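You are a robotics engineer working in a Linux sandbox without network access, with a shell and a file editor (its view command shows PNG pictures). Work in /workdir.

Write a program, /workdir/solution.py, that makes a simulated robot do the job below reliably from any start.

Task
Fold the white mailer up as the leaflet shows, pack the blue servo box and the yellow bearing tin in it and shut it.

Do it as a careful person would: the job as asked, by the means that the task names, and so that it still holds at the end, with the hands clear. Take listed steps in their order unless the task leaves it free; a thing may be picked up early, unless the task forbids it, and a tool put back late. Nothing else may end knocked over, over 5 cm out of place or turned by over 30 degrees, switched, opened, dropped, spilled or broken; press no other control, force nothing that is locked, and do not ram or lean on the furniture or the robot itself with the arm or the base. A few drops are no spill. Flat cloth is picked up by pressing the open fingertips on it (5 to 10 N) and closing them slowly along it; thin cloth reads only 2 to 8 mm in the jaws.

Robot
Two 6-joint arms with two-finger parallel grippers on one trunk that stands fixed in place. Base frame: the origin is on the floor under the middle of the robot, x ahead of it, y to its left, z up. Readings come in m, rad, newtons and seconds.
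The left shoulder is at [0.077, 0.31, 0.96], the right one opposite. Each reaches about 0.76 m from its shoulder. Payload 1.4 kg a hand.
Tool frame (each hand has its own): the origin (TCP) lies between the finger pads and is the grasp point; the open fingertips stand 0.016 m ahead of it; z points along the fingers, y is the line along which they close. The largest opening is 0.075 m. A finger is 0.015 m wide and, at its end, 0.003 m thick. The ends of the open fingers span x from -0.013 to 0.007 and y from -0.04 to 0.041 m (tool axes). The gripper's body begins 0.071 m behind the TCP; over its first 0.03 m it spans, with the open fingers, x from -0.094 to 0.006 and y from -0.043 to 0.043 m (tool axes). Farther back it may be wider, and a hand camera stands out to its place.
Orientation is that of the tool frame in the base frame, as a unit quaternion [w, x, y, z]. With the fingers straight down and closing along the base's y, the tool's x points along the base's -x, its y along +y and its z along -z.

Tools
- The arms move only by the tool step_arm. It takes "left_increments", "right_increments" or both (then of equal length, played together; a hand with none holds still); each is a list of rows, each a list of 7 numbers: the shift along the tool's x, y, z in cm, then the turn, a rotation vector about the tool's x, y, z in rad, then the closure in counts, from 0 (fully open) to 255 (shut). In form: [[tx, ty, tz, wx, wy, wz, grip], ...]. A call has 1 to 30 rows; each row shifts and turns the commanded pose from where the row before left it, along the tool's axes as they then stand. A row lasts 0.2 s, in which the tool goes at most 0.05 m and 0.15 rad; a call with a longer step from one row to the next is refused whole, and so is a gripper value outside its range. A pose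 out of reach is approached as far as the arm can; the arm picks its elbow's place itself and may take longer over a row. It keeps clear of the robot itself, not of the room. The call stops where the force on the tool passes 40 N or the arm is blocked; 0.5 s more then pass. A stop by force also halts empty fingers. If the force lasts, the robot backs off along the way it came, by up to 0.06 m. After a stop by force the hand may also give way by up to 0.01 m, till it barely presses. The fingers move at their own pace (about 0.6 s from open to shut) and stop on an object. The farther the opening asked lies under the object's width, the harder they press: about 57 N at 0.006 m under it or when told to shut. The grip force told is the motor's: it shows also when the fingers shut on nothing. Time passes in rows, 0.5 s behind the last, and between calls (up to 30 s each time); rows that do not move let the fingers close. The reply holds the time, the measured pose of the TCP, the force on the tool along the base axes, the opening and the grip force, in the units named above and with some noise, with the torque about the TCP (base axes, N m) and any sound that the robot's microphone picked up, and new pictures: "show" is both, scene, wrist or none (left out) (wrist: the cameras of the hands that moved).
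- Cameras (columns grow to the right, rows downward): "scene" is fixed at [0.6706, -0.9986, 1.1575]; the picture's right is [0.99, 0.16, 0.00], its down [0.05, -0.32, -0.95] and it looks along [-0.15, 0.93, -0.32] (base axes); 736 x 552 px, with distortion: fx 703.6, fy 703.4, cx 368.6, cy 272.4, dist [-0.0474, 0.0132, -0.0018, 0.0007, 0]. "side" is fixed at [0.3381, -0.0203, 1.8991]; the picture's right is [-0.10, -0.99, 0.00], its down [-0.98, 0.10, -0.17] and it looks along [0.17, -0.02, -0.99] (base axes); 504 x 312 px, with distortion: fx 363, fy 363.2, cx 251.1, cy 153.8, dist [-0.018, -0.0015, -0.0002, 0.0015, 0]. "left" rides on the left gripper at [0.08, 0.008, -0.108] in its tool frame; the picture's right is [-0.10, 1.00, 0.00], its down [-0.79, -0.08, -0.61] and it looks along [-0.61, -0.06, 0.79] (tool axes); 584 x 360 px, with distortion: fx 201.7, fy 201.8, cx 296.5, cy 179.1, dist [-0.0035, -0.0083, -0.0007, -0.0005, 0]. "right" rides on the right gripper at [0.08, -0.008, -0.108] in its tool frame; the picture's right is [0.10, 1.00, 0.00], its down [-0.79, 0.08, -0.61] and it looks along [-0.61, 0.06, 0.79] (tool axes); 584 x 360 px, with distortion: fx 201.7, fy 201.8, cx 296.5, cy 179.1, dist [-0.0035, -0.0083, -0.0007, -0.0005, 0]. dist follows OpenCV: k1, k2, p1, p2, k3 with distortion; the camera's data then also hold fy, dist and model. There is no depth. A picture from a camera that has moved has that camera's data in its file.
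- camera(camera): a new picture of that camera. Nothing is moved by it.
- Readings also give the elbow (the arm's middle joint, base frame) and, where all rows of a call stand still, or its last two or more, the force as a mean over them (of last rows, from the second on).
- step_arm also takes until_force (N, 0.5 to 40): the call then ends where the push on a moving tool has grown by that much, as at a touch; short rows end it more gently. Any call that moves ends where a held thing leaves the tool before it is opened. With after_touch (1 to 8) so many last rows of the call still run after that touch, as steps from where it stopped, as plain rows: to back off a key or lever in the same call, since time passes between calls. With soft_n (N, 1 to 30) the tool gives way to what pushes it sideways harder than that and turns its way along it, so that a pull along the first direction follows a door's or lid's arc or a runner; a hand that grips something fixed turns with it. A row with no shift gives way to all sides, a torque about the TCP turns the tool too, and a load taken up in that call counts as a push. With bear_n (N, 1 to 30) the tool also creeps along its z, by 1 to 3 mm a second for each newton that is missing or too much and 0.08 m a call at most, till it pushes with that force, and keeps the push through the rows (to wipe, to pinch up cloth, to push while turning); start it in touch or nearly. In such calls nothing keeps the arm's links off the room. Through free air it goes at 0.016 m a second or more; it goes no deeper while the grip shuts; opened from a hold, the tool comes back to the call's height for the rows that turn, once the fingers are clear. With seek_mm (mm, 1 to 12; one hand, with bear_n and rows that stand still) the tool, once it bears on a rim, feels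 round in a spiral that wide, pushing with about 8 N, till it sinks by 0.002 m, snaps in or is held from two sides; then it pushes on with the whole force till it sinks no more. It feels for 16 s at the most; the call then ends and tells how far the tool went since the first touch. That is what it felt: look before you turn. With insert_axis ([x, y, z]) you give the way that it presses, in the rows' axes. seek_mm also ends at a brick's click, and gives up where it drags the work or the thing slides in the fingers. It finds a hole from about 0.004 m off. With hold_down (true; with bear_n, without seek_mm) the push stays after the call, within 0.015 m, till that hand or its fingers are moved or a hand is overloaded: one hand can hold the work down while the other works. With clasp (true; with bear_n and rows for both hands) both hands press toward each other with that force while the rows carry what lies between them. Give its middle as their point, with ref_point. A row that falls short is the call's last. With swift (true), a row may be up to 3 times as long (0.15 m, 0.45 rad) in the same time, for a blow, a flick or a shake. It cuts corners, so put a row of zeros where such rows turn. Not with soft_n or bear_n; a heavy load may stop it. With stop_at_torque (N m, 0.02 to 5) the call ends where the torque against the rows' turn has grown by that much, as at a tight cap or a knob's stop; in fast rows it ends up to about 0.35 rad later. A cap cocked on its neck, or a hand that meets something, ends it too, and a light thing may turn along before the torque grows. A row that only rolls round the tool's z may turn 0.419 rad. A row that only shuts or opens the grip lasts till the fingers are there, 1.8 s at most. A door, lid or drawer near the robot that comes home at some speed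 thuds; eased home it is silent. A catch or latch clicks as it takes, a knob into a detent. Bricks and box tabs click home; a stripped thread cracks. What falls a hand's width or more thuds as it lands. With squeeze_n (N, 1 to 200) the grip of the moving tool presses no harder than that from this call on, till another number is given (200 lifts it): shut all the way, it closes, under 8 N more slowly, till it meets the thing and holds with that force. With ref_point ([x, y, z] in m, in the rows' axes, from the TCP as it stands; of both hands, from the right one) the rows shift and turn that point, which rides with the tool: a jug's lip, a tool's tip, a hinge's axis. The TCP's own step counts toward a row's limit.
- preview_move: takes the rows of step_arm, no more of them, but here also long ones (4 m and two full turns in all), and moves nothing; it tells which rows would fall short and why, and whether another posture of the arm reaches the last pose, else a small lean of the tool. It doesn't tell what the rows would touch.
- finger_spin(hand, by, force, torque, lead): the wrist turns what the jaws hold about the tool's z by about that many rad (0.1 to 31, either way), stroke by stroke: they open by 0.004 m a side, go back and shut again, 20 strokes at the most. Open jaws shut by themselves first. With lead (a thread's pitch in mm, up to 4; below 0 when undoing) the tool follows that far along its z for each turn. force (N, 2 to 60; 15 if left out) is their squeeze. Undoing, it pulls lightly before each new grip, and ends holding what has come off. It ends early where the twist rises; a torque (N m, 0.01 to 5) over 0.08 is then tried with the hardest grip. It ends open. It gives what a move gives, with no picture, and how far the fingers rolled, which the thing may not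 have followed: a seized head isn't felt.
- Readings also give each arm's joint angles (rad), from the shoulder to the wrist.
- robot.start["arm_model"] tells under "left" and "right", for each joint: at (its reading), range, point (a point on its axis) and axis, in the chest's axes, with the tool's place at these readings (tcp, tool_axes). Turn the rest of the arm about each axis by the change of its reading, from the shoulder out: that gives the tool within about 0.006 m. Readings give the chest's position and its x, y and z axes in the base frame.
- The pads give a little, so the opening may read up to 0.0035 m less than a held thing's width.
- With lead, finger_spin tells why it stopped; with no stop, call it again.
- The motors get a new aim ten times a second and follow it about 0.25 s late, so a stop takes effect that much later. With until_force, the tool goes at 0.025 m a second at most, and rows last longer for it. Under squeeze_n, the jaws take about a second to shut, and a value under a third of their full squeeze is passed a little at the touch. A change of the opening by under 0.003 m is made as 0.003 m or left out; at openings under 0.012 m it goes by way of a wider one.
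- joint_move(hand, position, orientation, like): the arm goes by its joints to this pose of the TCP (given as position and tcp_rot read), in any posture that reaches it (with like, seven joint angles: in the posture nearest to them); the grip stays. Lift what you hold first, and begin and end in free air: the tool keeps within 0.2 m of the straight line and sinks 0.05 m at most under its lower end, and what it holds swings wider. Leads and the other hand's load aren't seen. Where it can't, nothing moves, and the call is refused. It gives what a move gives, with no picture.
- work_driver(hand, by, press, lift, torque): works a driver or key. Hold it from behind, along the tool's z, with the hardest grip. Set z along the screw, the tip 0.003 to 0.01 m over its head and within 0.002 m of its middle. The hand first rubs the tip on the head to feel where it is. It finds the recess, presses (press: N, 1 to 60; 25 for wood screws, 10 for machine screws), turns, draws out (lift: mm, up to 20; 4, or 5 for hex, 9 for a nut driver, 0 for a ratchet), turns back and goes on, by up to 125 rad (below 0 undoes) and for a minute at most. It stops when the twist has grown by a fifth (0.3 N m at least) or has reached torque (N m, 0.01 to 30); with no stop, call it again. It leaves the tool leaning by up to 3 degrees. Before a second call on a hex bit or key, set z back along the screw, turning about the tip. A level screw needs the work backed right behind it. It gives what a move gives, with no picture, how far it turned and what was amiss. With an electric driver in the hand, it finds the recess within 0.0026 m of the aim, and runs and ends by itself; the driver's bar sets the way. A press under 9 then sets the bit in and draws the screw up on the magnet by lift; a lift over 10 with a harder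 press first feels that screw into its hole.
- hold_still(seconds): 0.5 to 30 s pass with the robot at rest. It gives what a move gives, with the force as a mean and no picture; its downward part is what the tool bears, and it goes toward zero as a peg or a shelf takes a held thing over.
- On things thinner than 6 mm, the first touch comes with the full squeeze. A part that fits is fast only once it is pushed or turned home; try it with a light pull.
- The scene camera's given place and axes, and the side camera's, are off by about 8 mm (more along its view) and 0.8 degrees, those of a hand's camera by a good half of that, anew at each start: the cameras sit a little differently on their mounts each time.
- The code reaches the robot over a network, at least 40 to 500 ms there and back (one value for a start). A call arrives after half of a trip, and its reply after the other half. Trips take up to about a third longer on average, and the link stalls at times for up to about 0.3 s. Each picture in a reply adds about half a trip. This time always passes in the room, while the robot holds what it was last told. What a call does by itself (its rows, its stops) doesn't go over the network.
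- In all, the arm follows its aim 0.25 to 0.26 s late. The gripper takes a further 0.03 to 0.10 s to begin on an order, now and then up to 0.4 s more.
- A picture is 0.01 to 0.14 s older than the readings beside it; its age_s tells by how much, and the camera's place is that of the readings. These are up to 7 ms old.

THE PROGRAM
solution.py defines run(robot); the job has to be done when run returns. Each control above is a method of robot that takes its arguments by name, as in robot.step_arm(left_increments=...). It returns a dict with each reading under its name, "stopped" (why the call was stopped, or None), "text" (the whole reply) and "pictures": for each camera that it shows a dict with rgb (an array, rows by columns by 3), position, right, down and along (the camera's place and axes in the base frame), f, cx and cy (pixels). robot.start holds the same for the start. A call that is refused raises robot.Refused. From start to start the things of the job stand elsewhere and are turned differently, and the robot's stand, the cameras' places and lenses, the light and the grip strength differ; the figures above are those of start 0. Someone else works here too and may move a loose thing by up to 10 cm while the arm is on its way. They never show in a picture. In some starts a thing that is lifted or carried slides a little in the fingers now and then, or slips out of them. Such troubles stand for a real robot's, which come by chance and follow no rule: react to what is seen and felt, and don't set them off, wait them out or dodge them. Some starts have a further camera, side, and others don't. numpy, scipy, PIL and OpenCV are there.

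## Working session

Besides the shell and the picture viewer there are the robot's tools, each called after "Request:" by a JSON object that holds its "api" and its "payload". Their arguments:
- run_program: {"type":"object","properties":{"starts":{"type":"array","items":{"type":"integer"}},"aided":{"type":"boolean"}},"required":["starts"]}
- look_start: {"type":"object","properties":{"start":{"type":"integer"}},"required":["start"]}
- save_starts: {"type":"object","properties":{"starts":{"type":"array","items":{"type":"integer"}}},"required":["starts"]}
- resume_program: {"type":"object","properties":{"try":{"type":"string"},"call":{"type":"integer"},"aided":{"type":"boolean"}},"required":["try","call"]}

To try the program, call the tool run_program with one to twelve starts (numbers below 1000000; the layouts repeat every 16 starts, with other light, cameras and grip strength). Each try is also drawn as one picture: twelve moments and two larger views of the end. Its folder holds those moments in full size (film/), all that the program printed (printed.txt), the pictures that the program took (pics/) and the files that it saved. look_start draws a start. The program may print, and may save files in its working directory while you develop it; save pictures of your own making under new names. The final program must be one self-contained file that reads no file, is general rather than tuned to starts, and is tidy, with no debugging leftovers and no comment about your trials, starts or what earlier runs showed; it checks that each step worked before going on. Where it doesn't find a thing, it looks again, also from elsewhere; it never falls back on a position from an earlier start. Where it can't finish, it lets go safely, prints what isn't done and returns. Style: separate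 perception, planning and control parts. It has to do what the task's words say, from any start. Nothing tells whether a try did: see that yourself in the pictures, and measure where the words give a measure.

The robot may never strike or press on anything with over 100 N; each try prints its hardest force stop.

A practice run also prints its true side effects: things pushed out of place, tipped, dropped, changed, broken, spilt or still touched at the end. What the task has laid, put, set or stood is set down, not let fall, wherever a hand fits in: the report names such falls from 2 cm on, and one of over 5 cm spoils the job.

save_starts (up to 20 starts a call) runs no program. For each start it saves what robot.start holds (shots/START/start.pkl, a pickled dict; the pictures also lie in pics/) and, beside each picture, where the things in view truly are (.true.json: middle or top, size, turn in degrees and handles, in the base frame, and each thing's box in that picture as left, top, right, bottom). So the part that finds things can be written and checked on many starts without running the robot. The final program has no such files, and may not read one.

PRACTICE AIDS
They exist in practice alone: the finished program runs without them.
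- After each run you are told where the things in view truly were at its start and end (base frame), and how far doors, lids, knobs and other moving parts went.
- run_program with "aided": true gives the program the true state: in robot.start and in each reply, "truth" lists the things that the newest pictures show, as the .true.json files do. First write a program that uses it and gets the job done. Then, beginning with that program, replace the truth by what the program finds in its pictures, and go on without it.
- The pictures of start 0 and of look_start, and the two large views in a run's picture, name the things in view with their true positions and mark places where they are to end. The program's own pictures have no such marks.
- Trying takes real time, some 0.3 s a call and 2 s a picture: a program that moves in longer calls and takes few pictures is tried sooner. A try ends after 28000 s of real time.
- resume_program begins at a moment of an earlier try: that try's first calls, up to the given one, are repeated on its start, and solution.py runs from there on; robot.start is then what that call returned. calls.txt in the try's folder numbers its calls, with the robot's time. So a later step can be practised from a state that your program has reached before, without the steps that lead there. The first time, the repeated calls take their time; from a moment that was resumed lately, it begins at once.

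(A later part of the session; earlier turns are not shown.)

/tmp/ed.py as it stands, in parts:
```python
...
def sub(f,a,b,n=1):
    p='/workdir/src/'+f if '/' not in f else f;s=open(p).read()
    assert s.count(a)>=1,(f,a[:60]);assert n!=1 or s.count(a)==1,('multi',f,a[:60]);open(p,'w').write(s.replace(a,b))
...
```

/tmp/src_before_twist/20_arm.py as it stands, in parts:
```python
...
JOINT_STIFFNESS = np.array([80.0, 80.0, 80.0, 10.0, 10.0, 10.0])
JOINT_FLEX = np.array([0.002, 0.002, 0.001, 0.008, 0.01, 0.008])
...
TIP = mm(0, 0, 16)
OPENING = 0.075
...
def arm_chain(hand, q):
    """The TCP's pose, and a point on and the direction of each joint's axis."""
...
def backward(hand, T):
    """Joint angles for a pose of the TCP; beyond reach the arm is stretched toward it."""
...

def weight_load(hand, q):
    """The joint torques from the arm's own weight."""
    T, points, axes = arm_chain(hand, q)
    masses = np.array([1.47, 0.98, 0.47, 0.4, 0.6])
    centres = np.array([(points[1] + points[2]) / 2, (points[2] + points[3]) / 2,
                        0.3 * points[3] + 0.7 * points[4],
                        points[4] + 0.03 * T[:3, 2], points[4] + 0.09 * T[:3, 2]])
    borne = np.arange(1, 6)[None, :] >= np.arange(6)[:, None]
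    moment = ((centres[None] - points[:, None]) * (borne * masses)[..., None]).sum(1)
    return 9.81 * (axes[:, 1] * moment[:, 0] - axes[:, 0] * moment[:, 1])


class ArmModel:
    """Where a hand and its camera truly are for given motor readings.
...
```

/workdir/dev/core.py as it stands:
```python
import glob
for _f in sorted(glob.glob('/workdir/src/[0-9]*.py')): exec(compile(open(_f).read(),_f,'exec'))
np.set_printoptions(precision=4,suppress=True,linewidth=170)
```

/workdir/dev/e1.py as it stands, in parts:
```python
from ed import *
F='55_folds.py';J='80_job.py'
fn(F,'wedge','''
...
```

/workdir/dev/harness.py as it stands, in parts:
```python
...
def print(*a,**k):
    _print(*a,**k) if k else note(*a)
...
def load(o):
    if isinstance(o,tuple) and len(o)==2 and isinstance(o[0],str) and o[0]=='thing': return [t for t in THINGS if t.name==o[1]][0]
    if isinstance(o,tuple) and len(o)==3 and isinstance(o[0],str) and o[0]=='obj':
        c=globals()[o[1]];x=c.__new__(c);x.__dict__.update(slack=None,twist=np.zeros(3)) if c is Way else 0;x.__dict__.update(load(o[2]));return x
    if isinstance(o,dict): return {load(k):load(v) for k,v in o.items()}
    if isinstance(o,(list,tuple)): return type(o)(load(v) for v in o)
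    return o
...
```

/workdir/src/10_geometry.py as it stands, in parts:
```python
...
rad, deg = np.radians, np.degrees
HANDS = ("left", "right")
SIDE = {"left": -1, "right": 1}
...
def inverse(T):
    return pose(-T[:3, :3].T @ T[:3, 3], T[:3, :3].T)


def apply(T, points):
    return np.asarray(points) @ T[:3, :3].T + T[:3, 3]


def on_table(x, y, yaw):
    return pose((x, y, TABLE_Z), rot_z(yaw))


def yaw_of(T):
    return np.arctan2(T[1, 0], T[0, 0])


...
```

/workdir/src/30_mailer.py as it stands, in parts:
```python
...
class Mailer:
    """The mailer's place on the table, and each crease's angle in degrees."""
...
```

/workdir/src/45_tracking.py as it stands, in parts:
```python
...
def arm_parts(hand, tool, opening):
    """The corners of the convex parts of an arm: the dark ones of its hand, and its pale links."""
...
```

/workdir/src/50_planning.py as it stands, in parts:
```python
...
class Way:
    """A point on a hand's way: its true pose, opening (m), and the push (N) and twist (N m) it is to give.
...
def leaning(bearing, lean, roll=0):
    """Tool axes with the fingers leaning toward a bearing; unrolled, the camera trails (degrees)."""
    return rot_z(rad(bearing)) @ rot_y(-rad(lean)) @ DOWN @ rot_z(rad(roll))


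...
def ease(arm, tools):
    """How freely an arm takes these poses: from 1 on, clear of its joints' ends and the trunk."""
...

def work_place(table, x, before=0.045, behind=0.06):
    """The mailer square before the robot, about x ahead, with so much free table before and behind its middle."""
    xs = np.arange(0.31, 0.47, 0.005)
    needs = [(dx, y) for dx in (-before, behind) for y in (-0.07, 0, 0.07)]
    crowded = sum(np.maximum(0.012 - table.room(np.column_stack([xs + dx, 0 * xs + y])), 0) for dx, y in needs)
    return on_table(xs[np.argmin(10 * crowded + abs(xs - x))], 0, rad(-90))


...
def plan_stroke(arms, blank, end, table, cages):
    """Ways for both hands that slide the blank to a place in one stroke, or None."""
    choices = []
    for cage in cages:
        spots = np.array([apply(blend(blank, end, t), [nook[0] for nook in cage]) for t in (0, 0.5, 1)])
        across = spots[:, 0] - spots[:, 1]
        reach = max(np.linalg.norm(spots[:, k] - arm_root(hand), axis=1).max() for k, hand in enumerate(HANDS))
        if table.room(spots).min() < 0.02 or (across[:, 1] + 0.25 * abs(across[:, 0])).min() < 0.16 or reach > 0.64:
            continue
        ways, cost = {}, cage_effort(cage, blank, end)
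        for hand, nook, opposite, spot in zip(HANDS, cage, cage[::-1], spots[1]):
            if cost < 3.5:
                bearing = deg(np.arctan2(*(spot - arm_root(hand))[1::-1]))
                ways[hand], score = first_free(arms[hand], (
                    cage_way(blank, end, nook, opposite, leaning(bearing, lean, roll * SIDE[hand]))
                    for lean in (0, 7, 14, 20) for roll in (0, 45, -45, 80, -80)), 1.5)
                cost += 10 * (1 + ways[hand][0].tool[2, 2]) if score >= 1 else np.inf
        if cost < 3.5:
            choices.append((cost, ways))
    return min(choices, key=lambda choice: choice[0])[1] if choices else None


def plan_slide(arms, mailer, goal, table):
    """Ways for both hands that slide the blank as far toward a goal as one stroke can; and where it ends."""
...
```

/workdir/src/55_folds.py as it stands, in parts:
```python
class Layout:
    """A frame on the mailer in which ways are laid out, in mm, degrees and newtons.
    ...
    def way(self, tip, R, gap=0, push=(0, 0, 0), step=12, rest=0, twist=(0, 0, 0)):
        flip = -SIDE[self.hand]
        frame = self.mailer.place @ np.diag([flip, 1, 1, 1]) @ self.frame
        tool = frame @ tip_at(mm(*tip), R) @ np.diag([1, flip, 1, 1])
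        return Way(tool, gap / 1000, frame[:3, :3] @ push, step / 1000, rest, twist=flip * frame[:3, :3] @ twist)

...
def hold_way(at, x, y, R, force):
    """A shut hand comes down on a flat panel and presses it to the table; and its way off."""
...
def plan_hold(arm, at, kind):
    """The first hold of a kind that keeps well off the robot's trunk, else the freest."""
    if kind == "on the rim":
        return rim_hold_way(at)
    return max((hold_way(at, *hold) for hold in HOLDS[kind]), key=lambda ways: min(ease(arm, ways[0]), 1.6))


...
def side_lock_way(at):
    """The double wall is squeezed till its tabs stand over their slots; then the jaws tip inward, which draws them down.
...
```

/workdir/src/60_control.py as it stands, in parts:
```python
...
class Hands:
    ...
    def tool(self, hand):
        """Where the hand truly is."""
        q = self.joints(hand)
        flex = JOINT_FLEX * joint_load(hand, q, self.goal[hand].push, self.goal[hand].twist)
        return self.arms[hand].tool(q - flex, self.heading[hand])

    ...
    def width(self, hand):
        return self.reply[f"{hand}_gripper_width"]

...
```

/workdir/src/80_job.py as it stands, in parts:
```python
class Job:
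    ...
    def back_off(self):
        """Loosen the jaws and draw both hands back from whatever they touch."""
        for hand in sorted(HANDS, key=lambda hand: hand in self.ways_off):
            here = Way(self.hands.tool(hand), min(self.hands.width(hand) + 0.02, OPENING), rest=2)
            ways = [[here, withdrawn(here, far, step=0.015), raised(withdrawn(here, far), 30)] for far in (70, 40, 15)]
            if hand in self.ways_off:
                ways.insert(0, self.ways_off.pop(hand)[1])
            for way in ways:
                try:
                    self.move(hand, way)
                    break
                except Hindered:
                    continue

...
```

```bash
cd /workdir/dev; cat > t12.py <<'E'
from core import *
import pickle,sys
class ST:
    def __init__(s,edge,far): s.edge,s.far=edge,far
    def room(s,p): p=np.asarray(p);return np.minimum(np.minimum(p[...,0]-s.edge,s.far-p[...,0]),np.minimum(.5-p[...,1],p[...,1]+.55))
def K(hand,tool):
    q=backward(hand,tool);T,p,a=arm_chain(hand,q);J=np.cross(a,apply(T,TIP)-p).T
    return np.linalg.inv(J@np.diag(1/JOINT_STIFFNESS+JOINT_FLEX)@J.T)
def ratios(hand,way):
    out=[]
    for a,b in zip(way[4:10],way[5:11]):
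        d=apply(b.tool,TIP)-apply(a.tool,TIP);L=np.linalg.norm(d);d/=L;f=K(hand,a.tool)@d
        out.append(-f[2]/np.linalg.norm(f[:2]))
    return np.round(out,2),round(L*6000)
arms={h:ArmModel(h,np.eye(4)) for h in HANDS}
LAY=[(.485,-.023,.35,.78),(.379,-.068,.24,.72),(.41,.05,.24,.72),(.394,-.128,.25,.72),(.366,-.091,.25,.72),(.458,-.053,.245,.72),(.469,-.124,.255,.72),(.298,.017,.13,.61),(.4,-.18,.21,.68),(.394,-.123,.22,.70),(.431,-.095,.28,.74),(.434,-.181,.245,.72),(.427,.054,.26,.72),(.317,-.038,.19,.66),(.395,-.116,.25,.72),(.341,-.129,.19,.66)]
YAW=[-117,-93,-77,23,-116,-25,-41,-63,-121,-55,-58,-91,-139,-121,-108,-76]
if __name__=='__main__':
  for i in (map(int,sys.argv[1:]) if sys.argv[1:] else range(16)):
    x,y,e,f=LAY[i];t=ST(e,f);m=Mailer(on_table(x,y,rad(YAW[i])));goal=work_place(t,.39,.085,.28)
    for k in range(6):
        off=inverse(goal)@m.place
        if (np.abs([*(1000*off[:2,3]),deg(yaw_of(off))])<(20,10,4)).all(): break
        try: ways,end=plan_slide(arms,m,goal,t)
        except Unfinished: print(i,'FAIL');break
        print(i,'->',(end[:2,3]*1000).round(),round(deg(yaw_of(end))),*[f"{h[0]}{np.round(apply(inverse(m.place)@w[4].tool,TIP)[:2]*1000)} lean{deg(np.arccos(-w[4].tool[2,2])):.0f} {ratios(h,w)}" for h,w in ways.items()])
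        m=Mailer(end)
E
python3 t12.py | sed 's/array//g; s/  */ /g'
```

```text
0 -> [450. 0.] -90 l[-154. 63.] lean20 (([-0.74, -0.78, -0.82, -0.86, -0.91, -0.96]), 120) r[154. 63.] lean0 (([0.47, 0.46, 0.44, 0.43, 0.41, 0.39]), 63)
1 -> [390. 0.] -90 l[-154. -63.] lean0 (([-0.15, -0.13, -0.11, -0.09, -0.07, -0.05]), 65) r[154. 63.] lean0 (([0.07, 0.09, 0.11, 0.12, 0.13, 0.15]), 74)
2 -> [390. 0.] -90 l[-154. 63.] lean0 (([0.09, 0.1 , 0.11, 0.12, 0.13, 0.14]), 65) r[154. 63.] lean0 (([-0.55, -0.57, -0.58, -0.6 , -0.61, -0.63]), 85)
3 -> [370. 0.] -23 l[110. 121.] lean7 (([-0.03, 0.07, 0.17, 0.26, 0.33, 0.39]), 42) r[ 0. -116.] lean0 (([-0.2 , -0.16, -0.12, -0.07, -0.01, 0.05]), 193)
3 -> [390. 0.] -88 l[-110. 121.] lean0 (([-0.06, 0.19, 0.38, 0.47, 0.48, 0.44]), 201) r[154. 63.] lean14 (([-0.6 , -0.67, -0.74, -0.82, -0.9 , -0.99]), 171)
4 -> [390. 0.] -90 l[-154. -63.] lean0 (([-0.27, -0.27, -0.26, -0.25, -0.24, -0.22]), 80) r[154. 63.] lean0 (([0.13, 0.17, 0.2 , 0.22, 0.24, 0.25]), 151)
5 -> [390. 0.] -90 l[-90. 227.] lean20 (([1.17, 1.07, 0.96, 0.86, 0.77, 0.67]), 202) r[154. -63.] lean7 (([-0.69, -0.78, -0.85, -0.89, -0.81, -0.55]), 271)
6 -> [390. 0.] -90 l[-110. 121.] lean0 (([0.1 , 0.14, 0.17, 0.2 , 0.22, 0.23]), 35) r[154. -63.] lean0 (([-0.27, -0.26, -0.21, -0.11, 0.01, 0.16]), 272)
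7 -> [315. 0.] -90 l[-90. 227.] lean7 (([0.86, 0.81, 0.77, 0.73, 0.69, 0.65]), 138) r[154. -63.] lean0 (([-0.63, -0.63, -0.62, -0.61, -0.59, -0.57]), 58)
8 -> [385. 0.] -90 l[ 0. -116.] lean0 (([-0.35, -0.36, -0.37, -0.36, -0.33, -0.3 ]), 119) r[ 90. 227.] lean20 (([0.52, 0.55, 0.58, 0.6 , 0.61, 0.62]), 303)
9 -> [390. 0.] -90 l[-154. -63.] lean0 (([-0.08, -0. , 0.09, 0.18, 0.28, 0.37]), 188) r[154. -63.] lean0 (([-0.21, -0.17, -0.13, -0.07, -0.01, 0.05]), 186)
10 -> [390. 0.] -90 l[-110. 121.] lean0 (([-0.13, -0.11, -0.09, -0.07, -0.06, -0.06]), 38) r[154. -63.] lean0 (([-0.25, -0.21, -0.17, -0.12, -0.06, 0. ]), 180)
11 -> [390. 0.] -90 l[-154. 63.] lean14 (([-0.64, -0.66, -0.68, -0.7 , -0.7 , -0.7 ]), 188) r[154. 63.] lean0 (([-0.12, -0.09, -0.06, -0.02, 0.02, 0.05]), 187)
12 -> [390. 0.] -90 l[-154. 63.] lean14 (([-0.74, -0.8 , -0.85, -0.92, -0.98, -1.05]), 165) r[110. 121.] lean0 (([0.04, 0.15, 0.26, 0.35, 0.4 , 0.41]), 77)
13 -> [365. 0.] -90 l[-154. -63.] lean0 (([-0.34, -0.41, -0.49, -0.56, -0.6 , -0.6 ]), 38) r[ 90. 227.] lean14 (([1.02, 0.95, 0.89, 0.83, 0.78, 0.73]), 189)
14 -> [390. 0.] -90 l[-154. 63.] lean7 (([-0.63, -0.66, -0.67, -0.69, -0.7 , -0.71]), 147) r[154. 63.] lean0 (([0.03, 0.06, 0.09, 0.12, 0.14, 0.17]), 141)
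15 -> [365. 0.] -90 l[-154. 63.] lean0 (([-0.1 , -0.07, -0.04, -0.01, 0.02, 0.05]), 130) r[154. -63.] lean0 (([-0.59, -0.54, -0.47, -0.4 , -0.33, -0.25]), 144)
```

```bash
cd /workdir/dev; cat > e_.py <<'E'
from ed import *
sub('20_arm.py','''def weight_load(hand, q):''','''def tip_stiffness(hand, q):
    """The matrix that gives the fingertips' force from their lag behind the command."""
    tool, points, axes = arm_chain(hand, q)
    levers = np.cross(axes, apply(tool, TIP) - points)
    return np.linalg.inv(levers.T @ np.diag(1 / JOINT_STIFFNESS + JOINT_FLEX) @ levers)


def weight_load(hand, q):''')
sub('50_planning.py','''def work_place(''','''def digging(hand, way):
    """How hard a fingertip that lags on its way presses on the table, as a part of its pull. Near 1 it jams."""
    ratios = [0]
    for a, b in zip(way, way[1:]):
        step = apply(b.tool, TIP) - apply(a.tool, TIP)
        if abs(step[2]) < 0.001 < 0.008 < np.linalg.norm(step) and b.step > 0.01:
            force = tip_stiffness(hand, backward(hand, a.tool)) @ step
            ratios.append(-force[2] / np.linalg.norm(force[:2]))
    return max(ratios)


def work_place(''')
sub('50_planning.py','''                cost += 10 * (1 + ways[hand][0].tool[2, 2]) if score >= 1 else np.inf
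''','''                cost += 10 * (1 + ways[hand][0].tool[2, 2]) if score >= 1 else np.inf
                cost += 8 * max(digging(hand, ways[hand]) - 0.45, 0)
''')
sub('80_job.py','''            here = Way(self.hands.tool(hand), min(self.hands.width(hand) + 0.02, OPENING), rest=2)
''','''            width = self.hands.width(hand)
            here = Way(self.hands.tool(hand), min(width + 0.02, OPENING) if width > 0.0012 else 0, rest=2)
''')
E
python3 e_.py; time python3 t12.py 3 5 7 8 12 13 | sed 's/array//g; s/  */ /g'; grep -h "^ *[0-9]* slide" ../runs/132_start39/log.txt ../runs/126_start29/log.txt | head -12 | cut -c1-100
```

```text
3 -> [370. 0.] -23 l[110. 121.] lean7 (([-0.03, 0.07, 0.17, 0.26, 0.33, 0.39]), 42) r[ 0. -116.] lean0 (([-0.2 , -0.16, -0.12, -0.07, -0.01, 0.05]), 193)
3 -> [390. 0.] -88 l[-110. 121.] lean0 (([-0.06, 0.19, 0.38, 0.47, 0.48, 0.44]), 201) r[154. 63.] lean14 (([-0.6 , -0.67, -0.74, -0.82, -0.9 , -0.99]), 171)
5 -> [390. 0.] -90 l[-154. 63.] lean0 (([-0.12, -0.04, 0.04, 0.13, 0.22, 0.3 ]), 112) r[154. -63.] lean7 (([-0.69, -0.78, -0.85, -0.89, -0.81, -0.55]), 271)
7 -> [315. 0.] -90 l[-110. 121.] lean0 (([0.31, 0.31, 0.31, 0.31, 0.3 , 0.29]), 101) r[154. 63.] lean0 (([-0.24, -0.25, -0.26, -0.27, -0.28, -0.29]), 74)
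8 -> [385. 0.] -90 l[-154. -63.] lean0 (([-0.26, -0.28, -0.29, -0.28, -0.26, -0.22]), 180) r[154. 63.] lean0 (([-0.06, -0.01, 0.05, 0.1 , 0.14, 0.18]), 222)
12 -> [390. 0.] -90 l[-154. 63.] lean14 (([-0.74, -0.8 , -0.85, -0.92, -0.98, -1.05]), 165) r[110. 121.] lean0 (([0.04, 0.15, 0.26, 0.35, 0.4 , 0.41]), 77)
13 -> [365. 0.] -90 l[-110. 121.] lean7 (([-0.36, -0.37, -0.39, -0.4 , -0.41, -0.42]), 106) r[110. 121.] lean0 (([0.3 , 0.31, 0.31, 0.31, 0.3 , 0.28]), 149)
 84 slide l[-106  121    1] w0/46 F7 r[154  63   1] w0/44 F4  @343,5,-89
 86 slide l[-124  124   58] w0/46 F3 r[167  70  59] w0/44 F2  @338,0,-90
 173 slide l[-64 118  99] w2/60 F4 L=17 @388,-2,-90
 194 slide l[-62  65 120] w2/60 F3  @416,0,-90
 84 slide l[-103  117   -1] w0/42 F5 r[111 119   0] w0/34 F7  @372,0,-90
 86 slide l[-122  120   57] w0/43 F5 r[125 121  57] w0/34 F2  @371,0,-91
 172 slide l[-62  65 118] w2/55 F0  @413,-2,-91
 287 slide l[-61  66 117] w2/55 F3  @414,-2,-90
 363 slide l[-62  64 115] w2/55 F4  @414,-1,-91
real	0m5.069s
user	0m4.278s
sys	0m0.128s
```

```bash
cd /workdir/dev; cat > t13.py <<'E'
from t12 import *
from multiprocessing import Pool
def one(s):
    r=np.random.default_rng(s);i=s%16;x,y,e,f=LAY[i]
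    if s>=64: x,y,yaw=x+r.uniform(-.03,.03),r.uniform(-.2,.08),r.uniform(-150,30)
    else: x,y,yaw=x+r.uniform(-.02,.02),y+r.uniform(-.03,.03),YAW[i]+r.uniform(-8,8)
    t=ST(e,f);m=Mailer(on_table(x,y,rad(yaw)));goal=work_place(t,.39,.085,.28);dig=0
    for k in range(8):
        off=inverse(goal)@m.place
        if (np.abs([*(1000*off[:2,3]),deg(yaw_of(off))])<(20,10,4)).all(): break
        try: ways,end=plan_slide(arms,m,goal,t)
        except Unfinished: return f'FAIL {i} {x:.3f} {y:.3f} {yaw:.0f} at {m.place[:2,3]} {deg(yaw_of(m.place)):.0f}'
        dig=max(dig,*[digging(h,w) for h,w in ways.items()])
        m=Mailer(on_table(*(end[:2,3]+r.normal(0,.005,2)),yaw_of(end)+rad(r.normal(0,1.5))))
    return f'{i}:{k}/{dig:.2f}' if k>2 or dig>.58 else ''
with Pool(6) as p: print([v for v in p.map(one,range(128)) if v])
E
time python3 t13.py; nproc
```

```text
['3:4/0.53', '3:3/0.55', '7:2/0.58', '13:2/0.64', '0:4/0.64', '1:3/0.24', '4:3/0.56', '7:2/0.58', '12:3/0.57']
2
real	1m15.017s
user	2m13.109s
sys	0m0.940s
```

```bash
cd /workdir; for s in 36 38 39 40; do echo "--- $s"; grep -E "^(While|==|  #)" runs/132_start$s/log.txt | cut -c1-110 | paste -sd' ' | fold -w 3000; grep -c LOOK runs/132_start$s/log.txt; grep -E "ERR" runs/132_start$s/log.txt | sed -E 's/.*LOOK ([0-9]+).*ERR/\1/' | paste -sd'|' | cut -c1-600; done; for s in 36 38 39 40; do dev/seg 132_start$s pack END 110 | tail -9; done
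```

```text
--- 36
== survey call 47 t=120 While moving the blue servo box aside: the blue servo box is not in the jaws. == prepare call 103 t=250 == score call 120 t=346 == tip call 142 t=452 == walls call 182 t=646 == ears call 205 t=757 == sides call 248 t=976   #257 heard: click, click == left call 266 t=1053   #273 heard: click, click == right call 282 t=1117 == pack call 311 t=1201 == shut call 345 t=1354
25
164 BW:132>86|344 LIW:86>98
--- 38
== survey call 47 t=112 == prepare call 100 t=241 == score call 117 t=337 == tip call 139 t=443 == walls call 179 t=633 == ears call 201 t=745 == sides call 244 t=956   #253 heard: click, click == left call 262 t=1034   #269 heard: click, click == right call 278 t=1097   #293 stopped in row 7 (right hand): the held thing left the tool; the commanded pose is now the measured one While packing the yellow bearing tin: stopped in row 7 (right hand): the held thing left the tool; the command While packing the yellow bearing tin: the yellow bearing tin is not in the jaws. == pack call 326 t=1247 == shut call 361 t=1400
28
161 BW:132>86|360 TF:88>103 LLW:103>128
--- 39
== survey call 47 t=113 == prepare call 92 t=214 == score call 125 t=400 == tip call 156 t=556 == walls call 210 t=803 == ears call 232 t=915 == sides call 275 t=1129   #284 heard: click, click == left call 293 t=1207   #294 the left forearm leant on something, up to 7 N   #300 heard: click, click == right call 309 t=1271 == pack call 337 t=1358   #358 stopped in row 18 (right hand): the held thing left the tool; the commanded pose is now the measured on == shut call 374 t=1520
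30
192 BW:119>90|373 LIW:86>98
--- 40
== survey call 47 t=109 == prepare call 82 t=182 == score call 99 t=270 == tip call 120 t=370   #124 stopped in row 8 (right hand): the force on the tool passed its limit at 40 N  While folding the back wall: stopped in row 8 (right hand): the force on the tool passed its limit at 40 N. == walls call 180 t=630 == ears call 202 t=736 == sides call 245 t=937   #254 heard: click, click == left call 263 t=1010   #264 the left forearm leant on something, up to 4 N   #270 heard: click, click == right call 279 t=1069 == pack call 301 t=1142   #322 stopped in row 19 (right hand): the held thing left the tool; the commanded pose is now the measured on == shut call 338 t=1292
27
109  place-4,-0,0.2|309 TF:36>66|320 TF:35>66
 332 fold_tuck r[27 42 153] w41/1 F6 TF=112 @414,-14,-89
 333 fold_tuck r[27 41 153] w41/1 F4
 334 release l[-190 -21 140] w21/0 F1 L=4 LLW=104
 335 press l[-90 -19 67] w0/0 F20 LWT=95 LIW=86
 337 swing_lid r[24 -36 87] w58/1 F4 L=68 TF=103
 338 release l[-192 -20 141] w0/0 F1 @414,-15,-89
 339 close r[102 -56 132] w58/0 F2 L=91 TF=88
LOOK 344 [38] q0.45 L=88 TF=96 LLW=114 @411,-9,-88 ERR LIW:86>98
== shut call 345 t=1354
 348 fold_tuck r[22 39 149] w41/2 F6 L=4 TF=116 @415,1,-88
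 349 fold_tuck r[22 39 149] w41/2 F7
 350 release l[-194 -25 139] w21/0 F4 LLW=107
 351 press l[-94 -22 69] w0/0 F24
 353 swing_lid r[22 -38 82] w58/1 F4 L=73 TF=102 LLW=103 @416,1,-88
 354 release l[-193 -25 140] w0/0 F2 @415,1,-88
 355 close r[97 -51 134] w58/0 F4 L=91 TF=88 @416,1,-88
LOOK 360 [42] q0.46 L=92 TF=103 LLW=128 @412,-9,-89 ERR TF:88>103 LLW:103>128
== shut call 361 t=1400
 361 fold_tuck r[29 40 149] w41/1 F9 TF=116 @418,-2,-91
 362 fold_tuck r[29 40 149] w41/1 F6
 363 release l[-190 -25 140] w16/0 F3 LLW=104
 364 press l[-90 -21 67] w0/0 F21 LWT=94 LIW=86
 366 swing_lid r[26 -38 81] w58/1 F3 L=73 TF=102
 367 release l[-189 -22 141] w0/0 F2
 368 close r[101 -51 133] w58/0 F2 L=91 TF=88
LOOK 373 [41] q0.37 L=91 TF=92 LLW=95 @405,-3,-91 ERR LIW:86>98
== shut call 374 t=1520
 325 fold_tuck r[21 40 151] w41/1 F7 TF=116 @410,-13,-88
 326 fold_tuck r[21 39 150] w41/1 F4
 327 release l[-195 -20 140] w23/0 F1 LLW=104
 328 press l[-96 -18 66] w0/0 F22 L=5
 330 swing_lid r[20 -37 82] w58/1 F4 L=74 TF=101
 331 release l[-195 -19 142] w0/0 F1
 332 close r[95 -53 133] w58/0 F2 L=91 TF=88
LOOK 337 [35] q0.36 L=86 TF=94 LLW=107 @406,-6,-87
== shut call 338 t=1292
```

```bash
cd /workdir; grep -B2 -A3 "leant" runs/132_start39/log.txt runs/132_start40/log.txt | cut -d: -f2- | cut -c1-150; grep -B6 -A8 "#124" runs/132_start40/log.txt | cut -c1-150; sed -n 59,100p src/55_folds.py; grep -c leant runs/12[6-9]*/log.txt runs/117*/log.txt; grep -B3 -A8 "#293" runs/132_start38/log.txt | cut -c1-150
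```

```text
runs/132_start39/log.txt-LOOK 292 [30] q0.29  @412,6,-96
runs/132_start39/log.txt-== left call 293 t=1207
  #294 the left forearm leant on something, up to 7 N
runs/132_start39/log.txt- 294 press l[-36  22  10] w0/35 F16 L=-3 @422,3,-97
runs/132_start39/log.txt- 297 roll r[ 87 -12  15] w28/0 F4 RFE=90 RBE=90 ROW=90 RWT=99 RIW=60 @421,4,-98
runs/132_start39/log.txt- 298 roll r[ 96 -12  16] w9/36 F3 RWT=74 RIW=106 @421,4,-98
--
runs/132_start40/log.txt-LOOK 262 [25] q0.24  @402,3,-93
runs/132_start40/log.txt-== left call 263 t=1010
  #264 the left forearm leant on something, up to 4 N
runs/132_start40/log.txt- 264 press l[-39  13   9] w0/34 F19 L=-2 @407,-4,-94
runs/132_start40/log.txt- 267 roll r[ 85 -17  15] w28/1 F5 RFE=90 RBE=90 ROW=90 RWT=99 RIW=60 @407,-4,-94
runs/132_start40/log.txt- 268 roll r[ 93 -18  17] w9/38 F3 RWT=70 RIW=110 @407,-4,-94
 113 release r[190 -27 141] w0/46 F2  @381,-4,-92 tilt 24
 114 act l[-250  -23   85] w34/0 F3 LWT=-0 LIW=22 @379,-3,-91 tilt 19
 115 gather l[-192  -30  138] w0/27 F0 r[190 -29 141] w0/45 F2  @379,-3,-91 tilt 19
LOOK 119 [10] q0.36 BW=21 LIW=20 T=21 @370,4,-91
== tip call 120 t=370
 122 press r[ 67 -12   7] w0/46 F23 BW=18 @377,-2,-91
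  #124 stopped in row 8 (right hand): the force on the tool passed its limit at 40 N 
 126 lift_lid l[-48 184 119] w0/27 F2 BW=49 LLW=14 @298,-43,-69
While folding the back wall: stopped in row 8 (right hand): the force on the tool passed its limit at 40 N.
 127 back_off l[-100  207  186] w20/0 F2 BW=39 @296,-42,-68
 128 back_off r[ 52  37 102] w0/46 F2  @296,-41,-68
 129 gather l[-194  137  139] w0/35 F2 r[157 -10 140] w0/46 F2  @296,-41,-68
LOOK 133 [11] q0.32 BW=39 LLW=15 T=0 @293,-35,-68 105s
 134 press r[137 -12   5] w0/46 F19 ROW=-0 @296,-41,-68
 136 lift_lid l[-173  145   87] w0/34 F2 BW=50 L=3 @296,-41,-68
def hold_way(at, x, y, R, force):
    """A shut hand comes down on a flat panel and presses it to the table; and its way off."""
    def tip(height, push=0, x=x, y=y, **pace):
        return at.way((x, y, 3 + height + 1000 * tip_drop(R)), R, push=(0, 0, -push), **pace)

    return ([tip(95, x=min(x, -60), y=-25, step=FREE), tip(25, step=25), tip(0, 1, step=7), tip(0, force, rest=1)],
            [tip(0, 1), tip(12, step=8), tip(95, x=min(x, -75), y=-25, step=25)])


# Each hold's place, attitude and force; the later ones are for a mailer close to the robot.
HOLDS = {"front wall": [(-55, -78, leaning(35, 17, 35), 14), (-55, -78, leaning(15, 14, 15), 14)],
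         "back wall": [(-55, 80, leaning(15, 14), 14)],
         "beside the lid's swing": [(-70, -5, leaning(30, 38, 84), 14), (-138, -15, leaning(-10, 15, -165), 15)],
         "on the side flap": [(-145, -20, leaning(8, 33, -90), 15), (-145, -16, leaning(0, 33, -90), 15)],
         "behind the front wall's swing": [(-35, 20, leaning(15, 35, 25), 16)],
         "on the floor": [(-35, 10, leaning(15, 30, 25), 16)]}


def plan_hold(arm, at, kind):
    """The first hold of a kind that keeps well off the robot's trunk, else the freest."""
    if kind == "on the rim":
        return rim_hold_way(at)
    return max((hold_way(at, *hold) for hold in HOLDS[kind]), key=lambda ways: min(ease(arm, ways[0]), 1.6))


def score_way(at, tilt, flip):
    """One finger is drawn up to an inner wall's edge and takes it up, while the other holds the blank down."""
    at, R = at.within(at.crease("inner wall")), rot_y(rad(tilt)) @ rot_z(np.pi * flip) @ DOWN

    def jaws(turn, gap, push=(0, 0), out=0, z=0, **pace):
        heel, turn = [0, out - 25.5, z + max(3, -1.38 * turn)], rot_x(rad(turn))
        return at.way(heel + turn @ [0, 41.5, 6.3 * abs(R[2, 0])], turn @ R, gap, (0, *push), **pace)

    return [jaws(-8, 75, out=15, z=60, step=FREE), jaws(-8, 75, out=15, z=25, step=25),
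            jaws(-8, 75, (0, -1.5), 15, step=8, rest=1), jaws(-8, 75, (-1.2, -1.2), step=4, rest=2),
            jaws(-2.3, 75, (-0.5, -3), step=4), jaws(-1.5, 75, (0, -16), rest=2), jaws(-1.5, 45, (0, -16), rest=5),
            jaws(7, 45, (0, -16), step=6), jaws(48, 45, (0, -16), rest=seconds(3)),
            jaws(48, 75, (0, -3), step=20, rest=2), jaws(48, 75, z=30, step=20), jaws(24, 75, z=70, step=FREE)]


def plan_score(arm, at):
    """The way to bend an inner wall up with the hand as upright as its reach allows."""
runs/126_start29/log.txt:0
runs/126_start30/log.txt:0
runs/126_start31/log.txt:0
runs/126_start32/log.txt:0
runs/126_start33/log.txt:0
runs/126_start34/log.txt:0
runs/127_start29/log.txt:0
runs/128_start29/log.txt:2
runs/129_start30/log.txt:0
runs/117_start17/log.txt:0
runs/117_start18/log.txt:0
runs/117_start19/log.txt:0
runs/117_start20/log.txt:0
runs/117_start21/log.txt:0
runs/117_start22/log.txt:0
runs/117_start24/log.txt:0
runs/117_start27/log.txt:0
 290 pick r[419  23  90] w74/0 F3  @407,11,-89
find y [31] 424,-416 off 4
 292 pick r[417  26   6] w48/16 F3  @407,11,-89
  #293 stopped in row 7 (right hand): the held thing left the tool; the commanded pose is now the measured one
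 295 carry r[293  13  29] w0/0 F2  @407,11,-89
While packing the yellow bearing tin: stopped in row 7 (right hand): the held thing left the tool; the commanded pose is now the measured one.
 297 back_off l[-240  -22  221] w20/0 F4  @407,11,-89
 298 back_off r[292 -23 120] w20/0 F3  @407,11,-89
 299 gather l[-191  -23  137] w0/11 F1 r[189 -26 139] w0/10 F2  @407,11,-89
LOOK 303 [32] q0.37  @403,1,-90
find y [33] 418,-358 off 2
 304 pick r[355  20  93] w75/0 F5  @407,11,-89
```

```bash
cd /workdir; grep -B1 -A2 leant runs/128_start29/log.txt | cut -c1-130; grep -n "def lid_lift_way" -A22 src/55_folds.py; grep -n "def arm_parts" -A26 src/*.py | cut -d- -f3-; cd dev; cat > t.py <<'E'
from core import *
import pickle
for r in pickle.load(open('../runs/132_start40/lags.pkl','rb')):
    if 122<=r['n']<=124: print(r['n'],r['hand'],r['wrench'],deg(r['q']).round(),(r['lack']*1000).round())
arms={h:ArmModel(h,np.eye(4)) for h in HANDS}
for x,y,yaw in ((.412,.006,-96),(.402,.003,-93),(.405,0,-90),(.405,0,-85)):
    m=Mailer(on_table(x,y,rad(yaw)),{'back wall':90});at=Layout(m,'left');w=plan_hold(arms['left'],at,'on the floor')[0]
    for p in w[0],w[-1]:
        T,P,A=arm_chain('left',backward('left',p.tool));print(yaw,(1000*apply(inverse(m.place),P[2:5])).round().tolist())
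E
python3 t.py; grep -h " lift_lid" ../runs/132*/log.txt ../runs/126*/log.txt -B1 | cut -c1-90
```

```text
 260 roll l[-96 -22  14] w9/33 F4 r[ 45 -58  29] w2/54 F15 LWT=69 LIW=111 @430,1,-94
  #261 the left forearm leant on something, up to 7 N heard: click, click
 261 roll l[-94 -24  13] w17/0 F4 r[ 45 -58  29] w2/55 F16 LWT=80 LIW=99 @430,1,-94
 262 roll l[-97 -24  12] w9/35 F2 r[ 45 -58  29] w2/55 F14  @430,1,-94
  #263 the left forearm leant on something, up to 5 N
 263 roll l[-93 -23  13] w17/0 F2 r[ 46 -57  29] w2/55 F15  @429,2,-94
 264 release l[-188  -29  140] w0/32 F6 r[ 46 -57  29] w2/55 F15 BW=88 @429,2,-94
136:def lid_lift_way(at):
137-    """A finger slips under the raised lid and tips lid and back wall up."""
138-    start = max(at.angle("back wall") - 16, 7)
139-    entry = behind_lid(at, start, -165, 0, 55, 0, step=20, rest=1)
140-    return [raised(entry, 60), entry, behind_lid(at, start, -112, 0, 58, 0), behind_lid(at, start + 10, -90, 2, 64, 0.6),
141-            behind_lid(at, start + 22, -70, 6, 68), *[behind_lid(at, angle, lean=lean) for angle, lean in ((50, 70), (70, 65))],
142-            behind_lid(at, 90), behind_lid(at, 108, rest=seconds(2.5)), *lid_leave_way(at, (90, 70, 48))]
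143-
144-
145-def lid_leave_way(at, angles):
146-    return [*[behind_lid(at, angle, push=0, step=25) for angle in angles],
147-            behind_lid(at, angles[-1], -170, push=0, step=25)]
148-
149-
150-def back_wall_way(at):
151-    """The back wall is led over by the lid, then pressed well past upright, as it springs back."""
152-    start = min(at.angle("back wall") - 12, 70)
153-
154-    def on_wall(angle, radius, push, inward=0, **pace):
155-        along, *slant = (np.interp(radius, (47, 70, 90, 105), values) for values in
156-                         ((-30, -40, -50, -55), (-25, -18, -10, -5), (33, 40, 48, 54), (10, -17, -45, -65)))
157-        return at.behind("back wall", along, radius, angle, 7, leaning(*slant), push, inward, **pace)
158-
src/45_tracking.py:73:def arm_parts(hand, tool, opening):
    """The corners of the convex parts of an arm: the dark ones of its hand, and its pale links."""
    finger = np.vstack([block((-6, 6), (0, 4), [16]), block((-26, 6), (0, 9), [-9]), block((-94, 6), (0, 25), [-55])])
    dark = [(finger + [0, opening / 2, 0]) * [1, side, 1] for side in (1, -1)]
    dark += [block((-94, 8), (-48, 48), (-54, -84)), block((-74, -14), (-30, 30), (-84, -200)),
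             block((-15, 72), (-10, 10), (-106, -122)), block((72, 105), (-20, 20), (-96, -129))]
    _, (_, shoulder, elbow, wrist, centre, _), axes = arm_chain(hand, backward(hand, tool))
    links = [np.vstack([end + block(*[(-28, 28)] * 3) for end in ends]) for ends in (
        (shoulder, elbow), (elbow, wrist), (wrist, centre), (centre, centre - 0.075 * SIDE[hand] * axes[4]))]
    return [apply(tool, part) for part in dark] + links[2:], links[:2]


def covered(view, parts, margin):
    """Where in a picture convex parts lie, with a margin in pixels."""
    mask = np.zeros(view.grey.shape, np.uint8)
    for part in parts:
        if (apply(inverse(view.pose), part)[:, 2] > 0.01).all():
            cv2.fillConvexPoly(mask, cv2.convexHull(np.round(view.project(part)).astype(np.int32)), 1)
    return cv2.dilate(mask, np.ones((2 * margin + 1,) * 2, np.uint8))


def clear_of(view, arms):
    """Where a picture shows something other than these arms."""
    dark, pale = (sum(parts, []) for parts in zip(*arms))
    hand = opened(covered(view, dark, 8) & (view.grey < 0.55 * np.percentile(view.grey, 85)), 3)
    hidden = cv2.dilate(hand, np.ones((5, 5), np.uint8)) | covered(view, pale, 2) | covered(view, dark, 0)
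    return np.pad(1 - hidden[2:-2, 2:-2], 2)
122 right [-4.   -3.5  21.9   0.06 -0.01 -0.02] [  39.   28.  148.  -32.   79. -101.] [ 5. -2. -1.]
123 left [ 9.4   3.9  -3.1  -0.09  0.05 -0.04] [ 6. 56. 77. 26. 20. 18.] [ -5. -10.   7.]
-96 [[-211.0, -283.0, 469.0], [-120.0, -81.0, 349.0], [-110.0, -58.0, 280.0]]
-96 [[-176.0, -213.0, 425.0], [-96.0, -46.0, 254.0], [-85.0, -23.0, 185.0]]
-93 [[-231.0, -273.0, 473.0], [-123.0, -82.0, 348.0], [-110.0, -58.0, 280.0]]
-93 [[-189.0, -202.0, 431.0], [-99.0, -47.0, 253.0], [-85.0, -23.0, 185.0]]
-90 [[-247.0, -265.0, 473.0], [-126.0, -82.0, 347.0], [-110.0, -58.0, 280.0]]
-90 [[-200.0, -196.0, 430.0], [-101.0, -47.0, 252.0], [-85.0, -23.0, 185.0]]
-85 [[-270.0, -248.0, 474.0], [-130.0, -82.0, 346.0], [-110.0, -58.0, 280.0]]
-85 [[-217.0, -182.0, 433.0], [-105.0, -47.0, 251.0], [-85.0, -23.0, 185.0]]
 144 press r[72 -7  9] w0/0 F23 BW=18 @396,4,-92
 147 lift_lid l[-180  119   89] w0/43 F4 BW=55 LLW=14 @405,2,-97
--
 141 press r[ 73 -11   7] w0/21 F23 BW=18 ROW=0 @392,11,-89
 144 lift_lid l[-182  119   88] w0/42 F8 BW=55 LLW=15 @402,8,-94
--
 157 press r[142 -17   5] w0/23 F20 BW=20 ROW=-0 @334,24,-92
 160 lift_lid l[-117  224   88] w0/28 F5 BW=34 LLW=8 @291,29,-78
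--
LOOK 164 [16] q0.37 BW=34 LLW=9 @279,29,-77
 166 lift_lid l[-166  155   87] w0/28 F4 BW=49 L=4 @287,29,-76
--
  #124 stopped in row 8 (right hand): the force on the tool passed its limit at 40 N 
 126 lift_lid l[-48 184 119] w0/27 F2 BW=49 LLW=14 @298,-43,-69
--
 134 press r[137 -12   5] w0/46 F19 ROW=-0 @296,-41,-68
 136 lift_lid l[-173  145   87] w0/34 F2 BW=50 L=3 @296,-41,-68
--
 150 press r[73 -7  9] w0/20 F23 BW=19 ROW=1 @370,30,-93
 153 lift_lid l[-183  117   88] w0/42 F8 BW=55 LLW=14 LIW=38 @379,27,-98
--
 149 press r[ 71 -12   6] w0/0 F18 BW=18 @378,27,-87
 152 lift_lid l[-188  115   90] w0/25 F2 BW=55 LLW=14 @388,23,-93
--
 165 press r[ 69 -10   7] w0/0 F21  @380,-17,-86
 168 lift_lid l[-191  105   88] w0/35 F9 BW=57 L=6 LLW=14 @393,-22,-94
--
 149 press r[68 -9  7] w0/18 F18 BW=19 @410,10,-90
 152 lift_lid l[-185  125   87] w0/44 F5 BW=54 L=4 LLW=15 @417,7,-94
--
 141 press r[ 70 -12   6] w0/44 F20 BW=19 @396,23,-91
 144 lift_lid l[-185  111   82] w0/25 F2 BW=56 L=4 LLW=14 @406,19,-97
--
 152 press r[ 68 -12   9] w0/15 F23 BW=19 @404,4,-88
 155 lift_lid l[-181  119   88] w0/40 F2 BW=55 LLW=14 LWT=5 @413,1,-93
```

```bash
cd /workdir/dev; cat > t.py <<'E'
from core import *
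arms={h:ArmModel(h,np.eye(4)) for h in HANDS}
def house(h,tool,m):
    _,(_,s,e,w,c,_),ax=arm_chain(h,backward(h,tool));end=c-0.075*SIDE[h]*ax[4]
    return (1000*apply(inverse(m.place),end)).round().astype(int).tolist()
for hold in [(-35, 10, leaning(15, 30, 25), 16),(-35, 2, leaning(15, 30, 25), 16),(-35, 5, leaning(22, 30, 25), 16),(-35, 5, leaning(22, 34, 25), 16),(-35, 20, leaning(15, 35, 25), 16),(-35, 5, leaning(27, 32, 25), 16)]:
  print(hold[:2])
  for x,y,yaw in ((.412,.006,-96),(.402,.003,-93),(.405,0,-90),(.385,.02,-96),(.385,-.02,-84),(.425,0,-85)):
    m=Mailer(on_table(x,y,rad(yaw)),{'back wall':90});at=Layout(m,'left');w=hold_way(at,*hold)[0]
    print('  ',x,y,yaw,house('left',w[-1].tool,m),round(ease(arms['left'],w),1),end='')
  print()
m=Mailer(on_table(.43,0,rad(-94)),{'back wall':90});at=Layout(m,'left')
print([house('left',w.tool,m) for w in sum(side_lock_way(at),[])])
m=Mailer(on_table(.377,0,rad(-91)),{'back wall':20});at=Layout(m,'right')
print(house('right',plan_hold(arms['right'],at,"beside the lid's swing")[0][-1].tool,m))
E
python3 t.py; grep -n "def side_jaws" -A14 ../src/55_folds.py;  grep -n "def side_lock_way" -A16 ../src/55_folds.py
```

```text
(-35, 10)
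   0.412 0.006 -96 [-55, 41, 211] 6.1   0.402 0.003 -93 [-50, 37, 213] 5.6   0.405 0 -90 [-47, 35, 214] 5.6   0.385 0.02 -96 [-54, 41, 211] 5.0   0.385 -0.02 -84 [-37, 25, 218] 4.7   0.425 0 -85 [-43, 31, 216] 6.4
(-35, 2)
   0.412 0.006 -96 [-54, 32, 211] 6.1   0.402 0.003 -93 [-49, 29, 213] 5.6   0.405 0 -90 [-46, 26, 215] 5.6   0.385 0.02 -96 [-54, 32, 211] 5.0   0.385 -0.02 -84 [-37, 16, 218] 4.7   0.425 0 -85 [-42, 22, 216] 6.4
(-35, 5)
   0.412 0.006 -96 [-50, 28, 214] 6.2   0.402 0.003 -93 [-45, 25, 216] 5.7   0.405 0 -90 [-42, 22, 217] 5.8   0.385 0.02 -96 [-49, 28, 215] 5.1   0.385 -0.02 -84 [-32, 12, 220] 4.9   0.425 0 -85 [-38, 18, 218] 6.3
(-35, 5)
   0.412 0.006 -96 [-63, 23, 214] 6.1   0.402 0.003 -93 [-58, 19, 216] 5.6   0.405 0 -90 [-55, 16, 217] 5.7   0.385 0.02 -96 [-63, 22, 214] 5.0   0.385 -0.02 -84 [-46, 6, 220] 4.7   0.425 0 -85 [-52, 13, 219] 6.0
(-35, 20)
   0.412 0.006 -96 [-73, 47, 209] 6.0   0.402 0.003 -93 [-68, 43, 212] 5.5   0.405 0 -90 [-65, 41, 213] 5.5   0.385 0.02 -96 [-72, 47, 209] 4.9   0.385 -0.02 -84 [-56, 31, 218] 4.6   0.425 0 -85 [-61, 37, 215] 6.2
(-35, 5)
   0.412 0.006 -96 [-52, 20, 216] 6.3   0.402 0.003 -93 [-48, 16, 218] 5.8   0.405 0 -90 [-44, 13, 219] 5.6   0.385 0.02 -96 [-52, 19, 217] 5.2   0.385 -0.02 -84 [-35, 4, 221] 4.7   0.425 0 -85 [-41, 10, 220] 5.9
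[[-62, 9, 226], [-51, 9, 224], [-17, 8, 214], [-17, 8, 214], [-32, 8, 219], [-62, 9, 226]]
[105, -49, 196]
236:def side_jaws(at, middle, lean, gap, push=(0, 0), along=-19, tilt=24, step=8, **more):
237-    """Jaws that close across a side wall; places are (outward, upward) from its lowest crease."""
238-    R = rot_x(rad(-lean)) @ rot_y(rad(-tilt)) @ DOWN
239-    return at.within(at.crease("outer wall")).way((along, *middle), R, gap, (0, *push), step, **more)
240-
241-
242-def upper_finger(at, tip, lean, gap, push=(0, 0), **more):
243-    return side_jaws(at, tip + polar(gap / 2, -lean), lean, gap, push, **more)
244-
245-
246-def ridge(outer):
247-    """The outer wall's upper crease at this angle of the wall."""
248-    return polar(59, outer) + [0, 1.5]
249-
250-
339:def side_lock_way(at):
340-    """The double wall is squeezed till its tabs stand over their slots; then the jaws tip inward, which draws them down.
341-
342-    Returns the squeezing and the tipping.
343-    """
344-    def jaws(gap, press=0, lean=0, twist=0, **pace):
345-        return side_jaws(at, (-3.5, 14), lean, gap, (0, -press), twist=(twist, 0, 0), **pace)
346-
347-    return ([jaws(0, 2, rest=8)],
348-            [jaws(0, 12, -3, 0.4), jaws(0, 12, -12, 1.5, rest=2), jaws(0, 2, -12, 1.5, rest=1), jaws(20, 1, -8, 0.3, rest=1), jaws(17)])
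349-
350-
351-def side_leave_way(at):
352-    """The jaws open wide enough for a wall that springs apart, and rise."""
353-    return [side_jaws(at, (-3.5, 23), 0, 75, rest=3), side_jaws(at, (8, 55), 0, 75, step=15), side_jaws(at, (8, 100), 0, 75, step=20)]
354-
355-
```

```bash
cd /workdir/dev; cat > t.py <<'E'
from core import *
from itertools import product
def house(h,tool,m):
    _,(_,s,e,w,c,_),ax=arm_chain(h,backward(h,tool));end=c-0.075*SIDE[h]*ax[4]
    return (1000*apply(inverse(m.place),end))
def hull(P):
    r=np.random.default_rng(0);w=r.dirichlet(np.ones(len(P))*.12,4000);return w@P
def clear(tool,m):
    P=np.vstack([hull(p) for p in arm_parts('left',tool,0)[0][:6]]);P=1000*apply(inverse(m.place),P)
    def d(lo,hi): return np.linalg.norm(np.maximum(np.maximum(np.array(lo)-P,P-hi),0),axis=1).min().round()
    return d((-98,-58,0),(98,-50,61)),d((-100,-56,0),(-89,56,62)),d((-127,54,0),(127,58,222))
m=Mailer(on_table(.412,.006,rad(-96)),{'back wall':90});at=Layout(m,'left')
for x,y,b,l,r in [(-35,10,15,30,25),(-35,3,20,31,25),(-35,6,17,33,25),(-35,2,15,30,25),(-35,2,15,30,15),(-30,2,15,30,35),(-30,3,17,27,25),(-30,0,15,27,25),(-30,0,15,30,10)]:
    w=hold_way(at,x,y,leaning(b,l,r),16)[0][-1].tool;print((x,y,b,l,r),house('left',w,m).round(),clear(w,m))
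E
python3 t.py
```

```text
(-35, 10, 15, 30, 25) [-55.  41. 211.] (np.float64(3.0), np.float64(3.0), np.float64(5.0))
(-35, 3, 20, 31, 25) [-54.  27. 213.] (np.float64(0.0), np.float64(6.0), np.float64(15.0))
(-35, 6, 17, 33, 25) [-63.  31. 212.] (np.float64(0.0), np.float64(1.0), np.float64(11.0))
(-35, 2, 15, 30, 25) [-54.  32. 211.] (np.float64(0.0), np.float64(3.0), np.float64(13.0))
(-35, 2, 15, 30, 15) [-54.  40. 212.] (np.float64(0.0), np.float64(11.0), np.float64(13.0))
(-30, 2, 15, 30, 35) [-50.  24. 210.] (np.float64(0.0), np.float64(0.0), np.float64(14.0))
(-30, 3, 17, 27, 25) [-37.  34. 212.] (np.float64(0.0), np.float64(13.0), np.float64(12.0))
(-30, 0, 15, 27, 25) [-38.  33. 211.] (np.float64(0.0), np.float64(11.0), np.float64(14.0))
(-30, 0, 15, 30, 10) [-49.  42. 213.] (np.float64(0.0), np.float64(14.0), np.float64(11.0))
```

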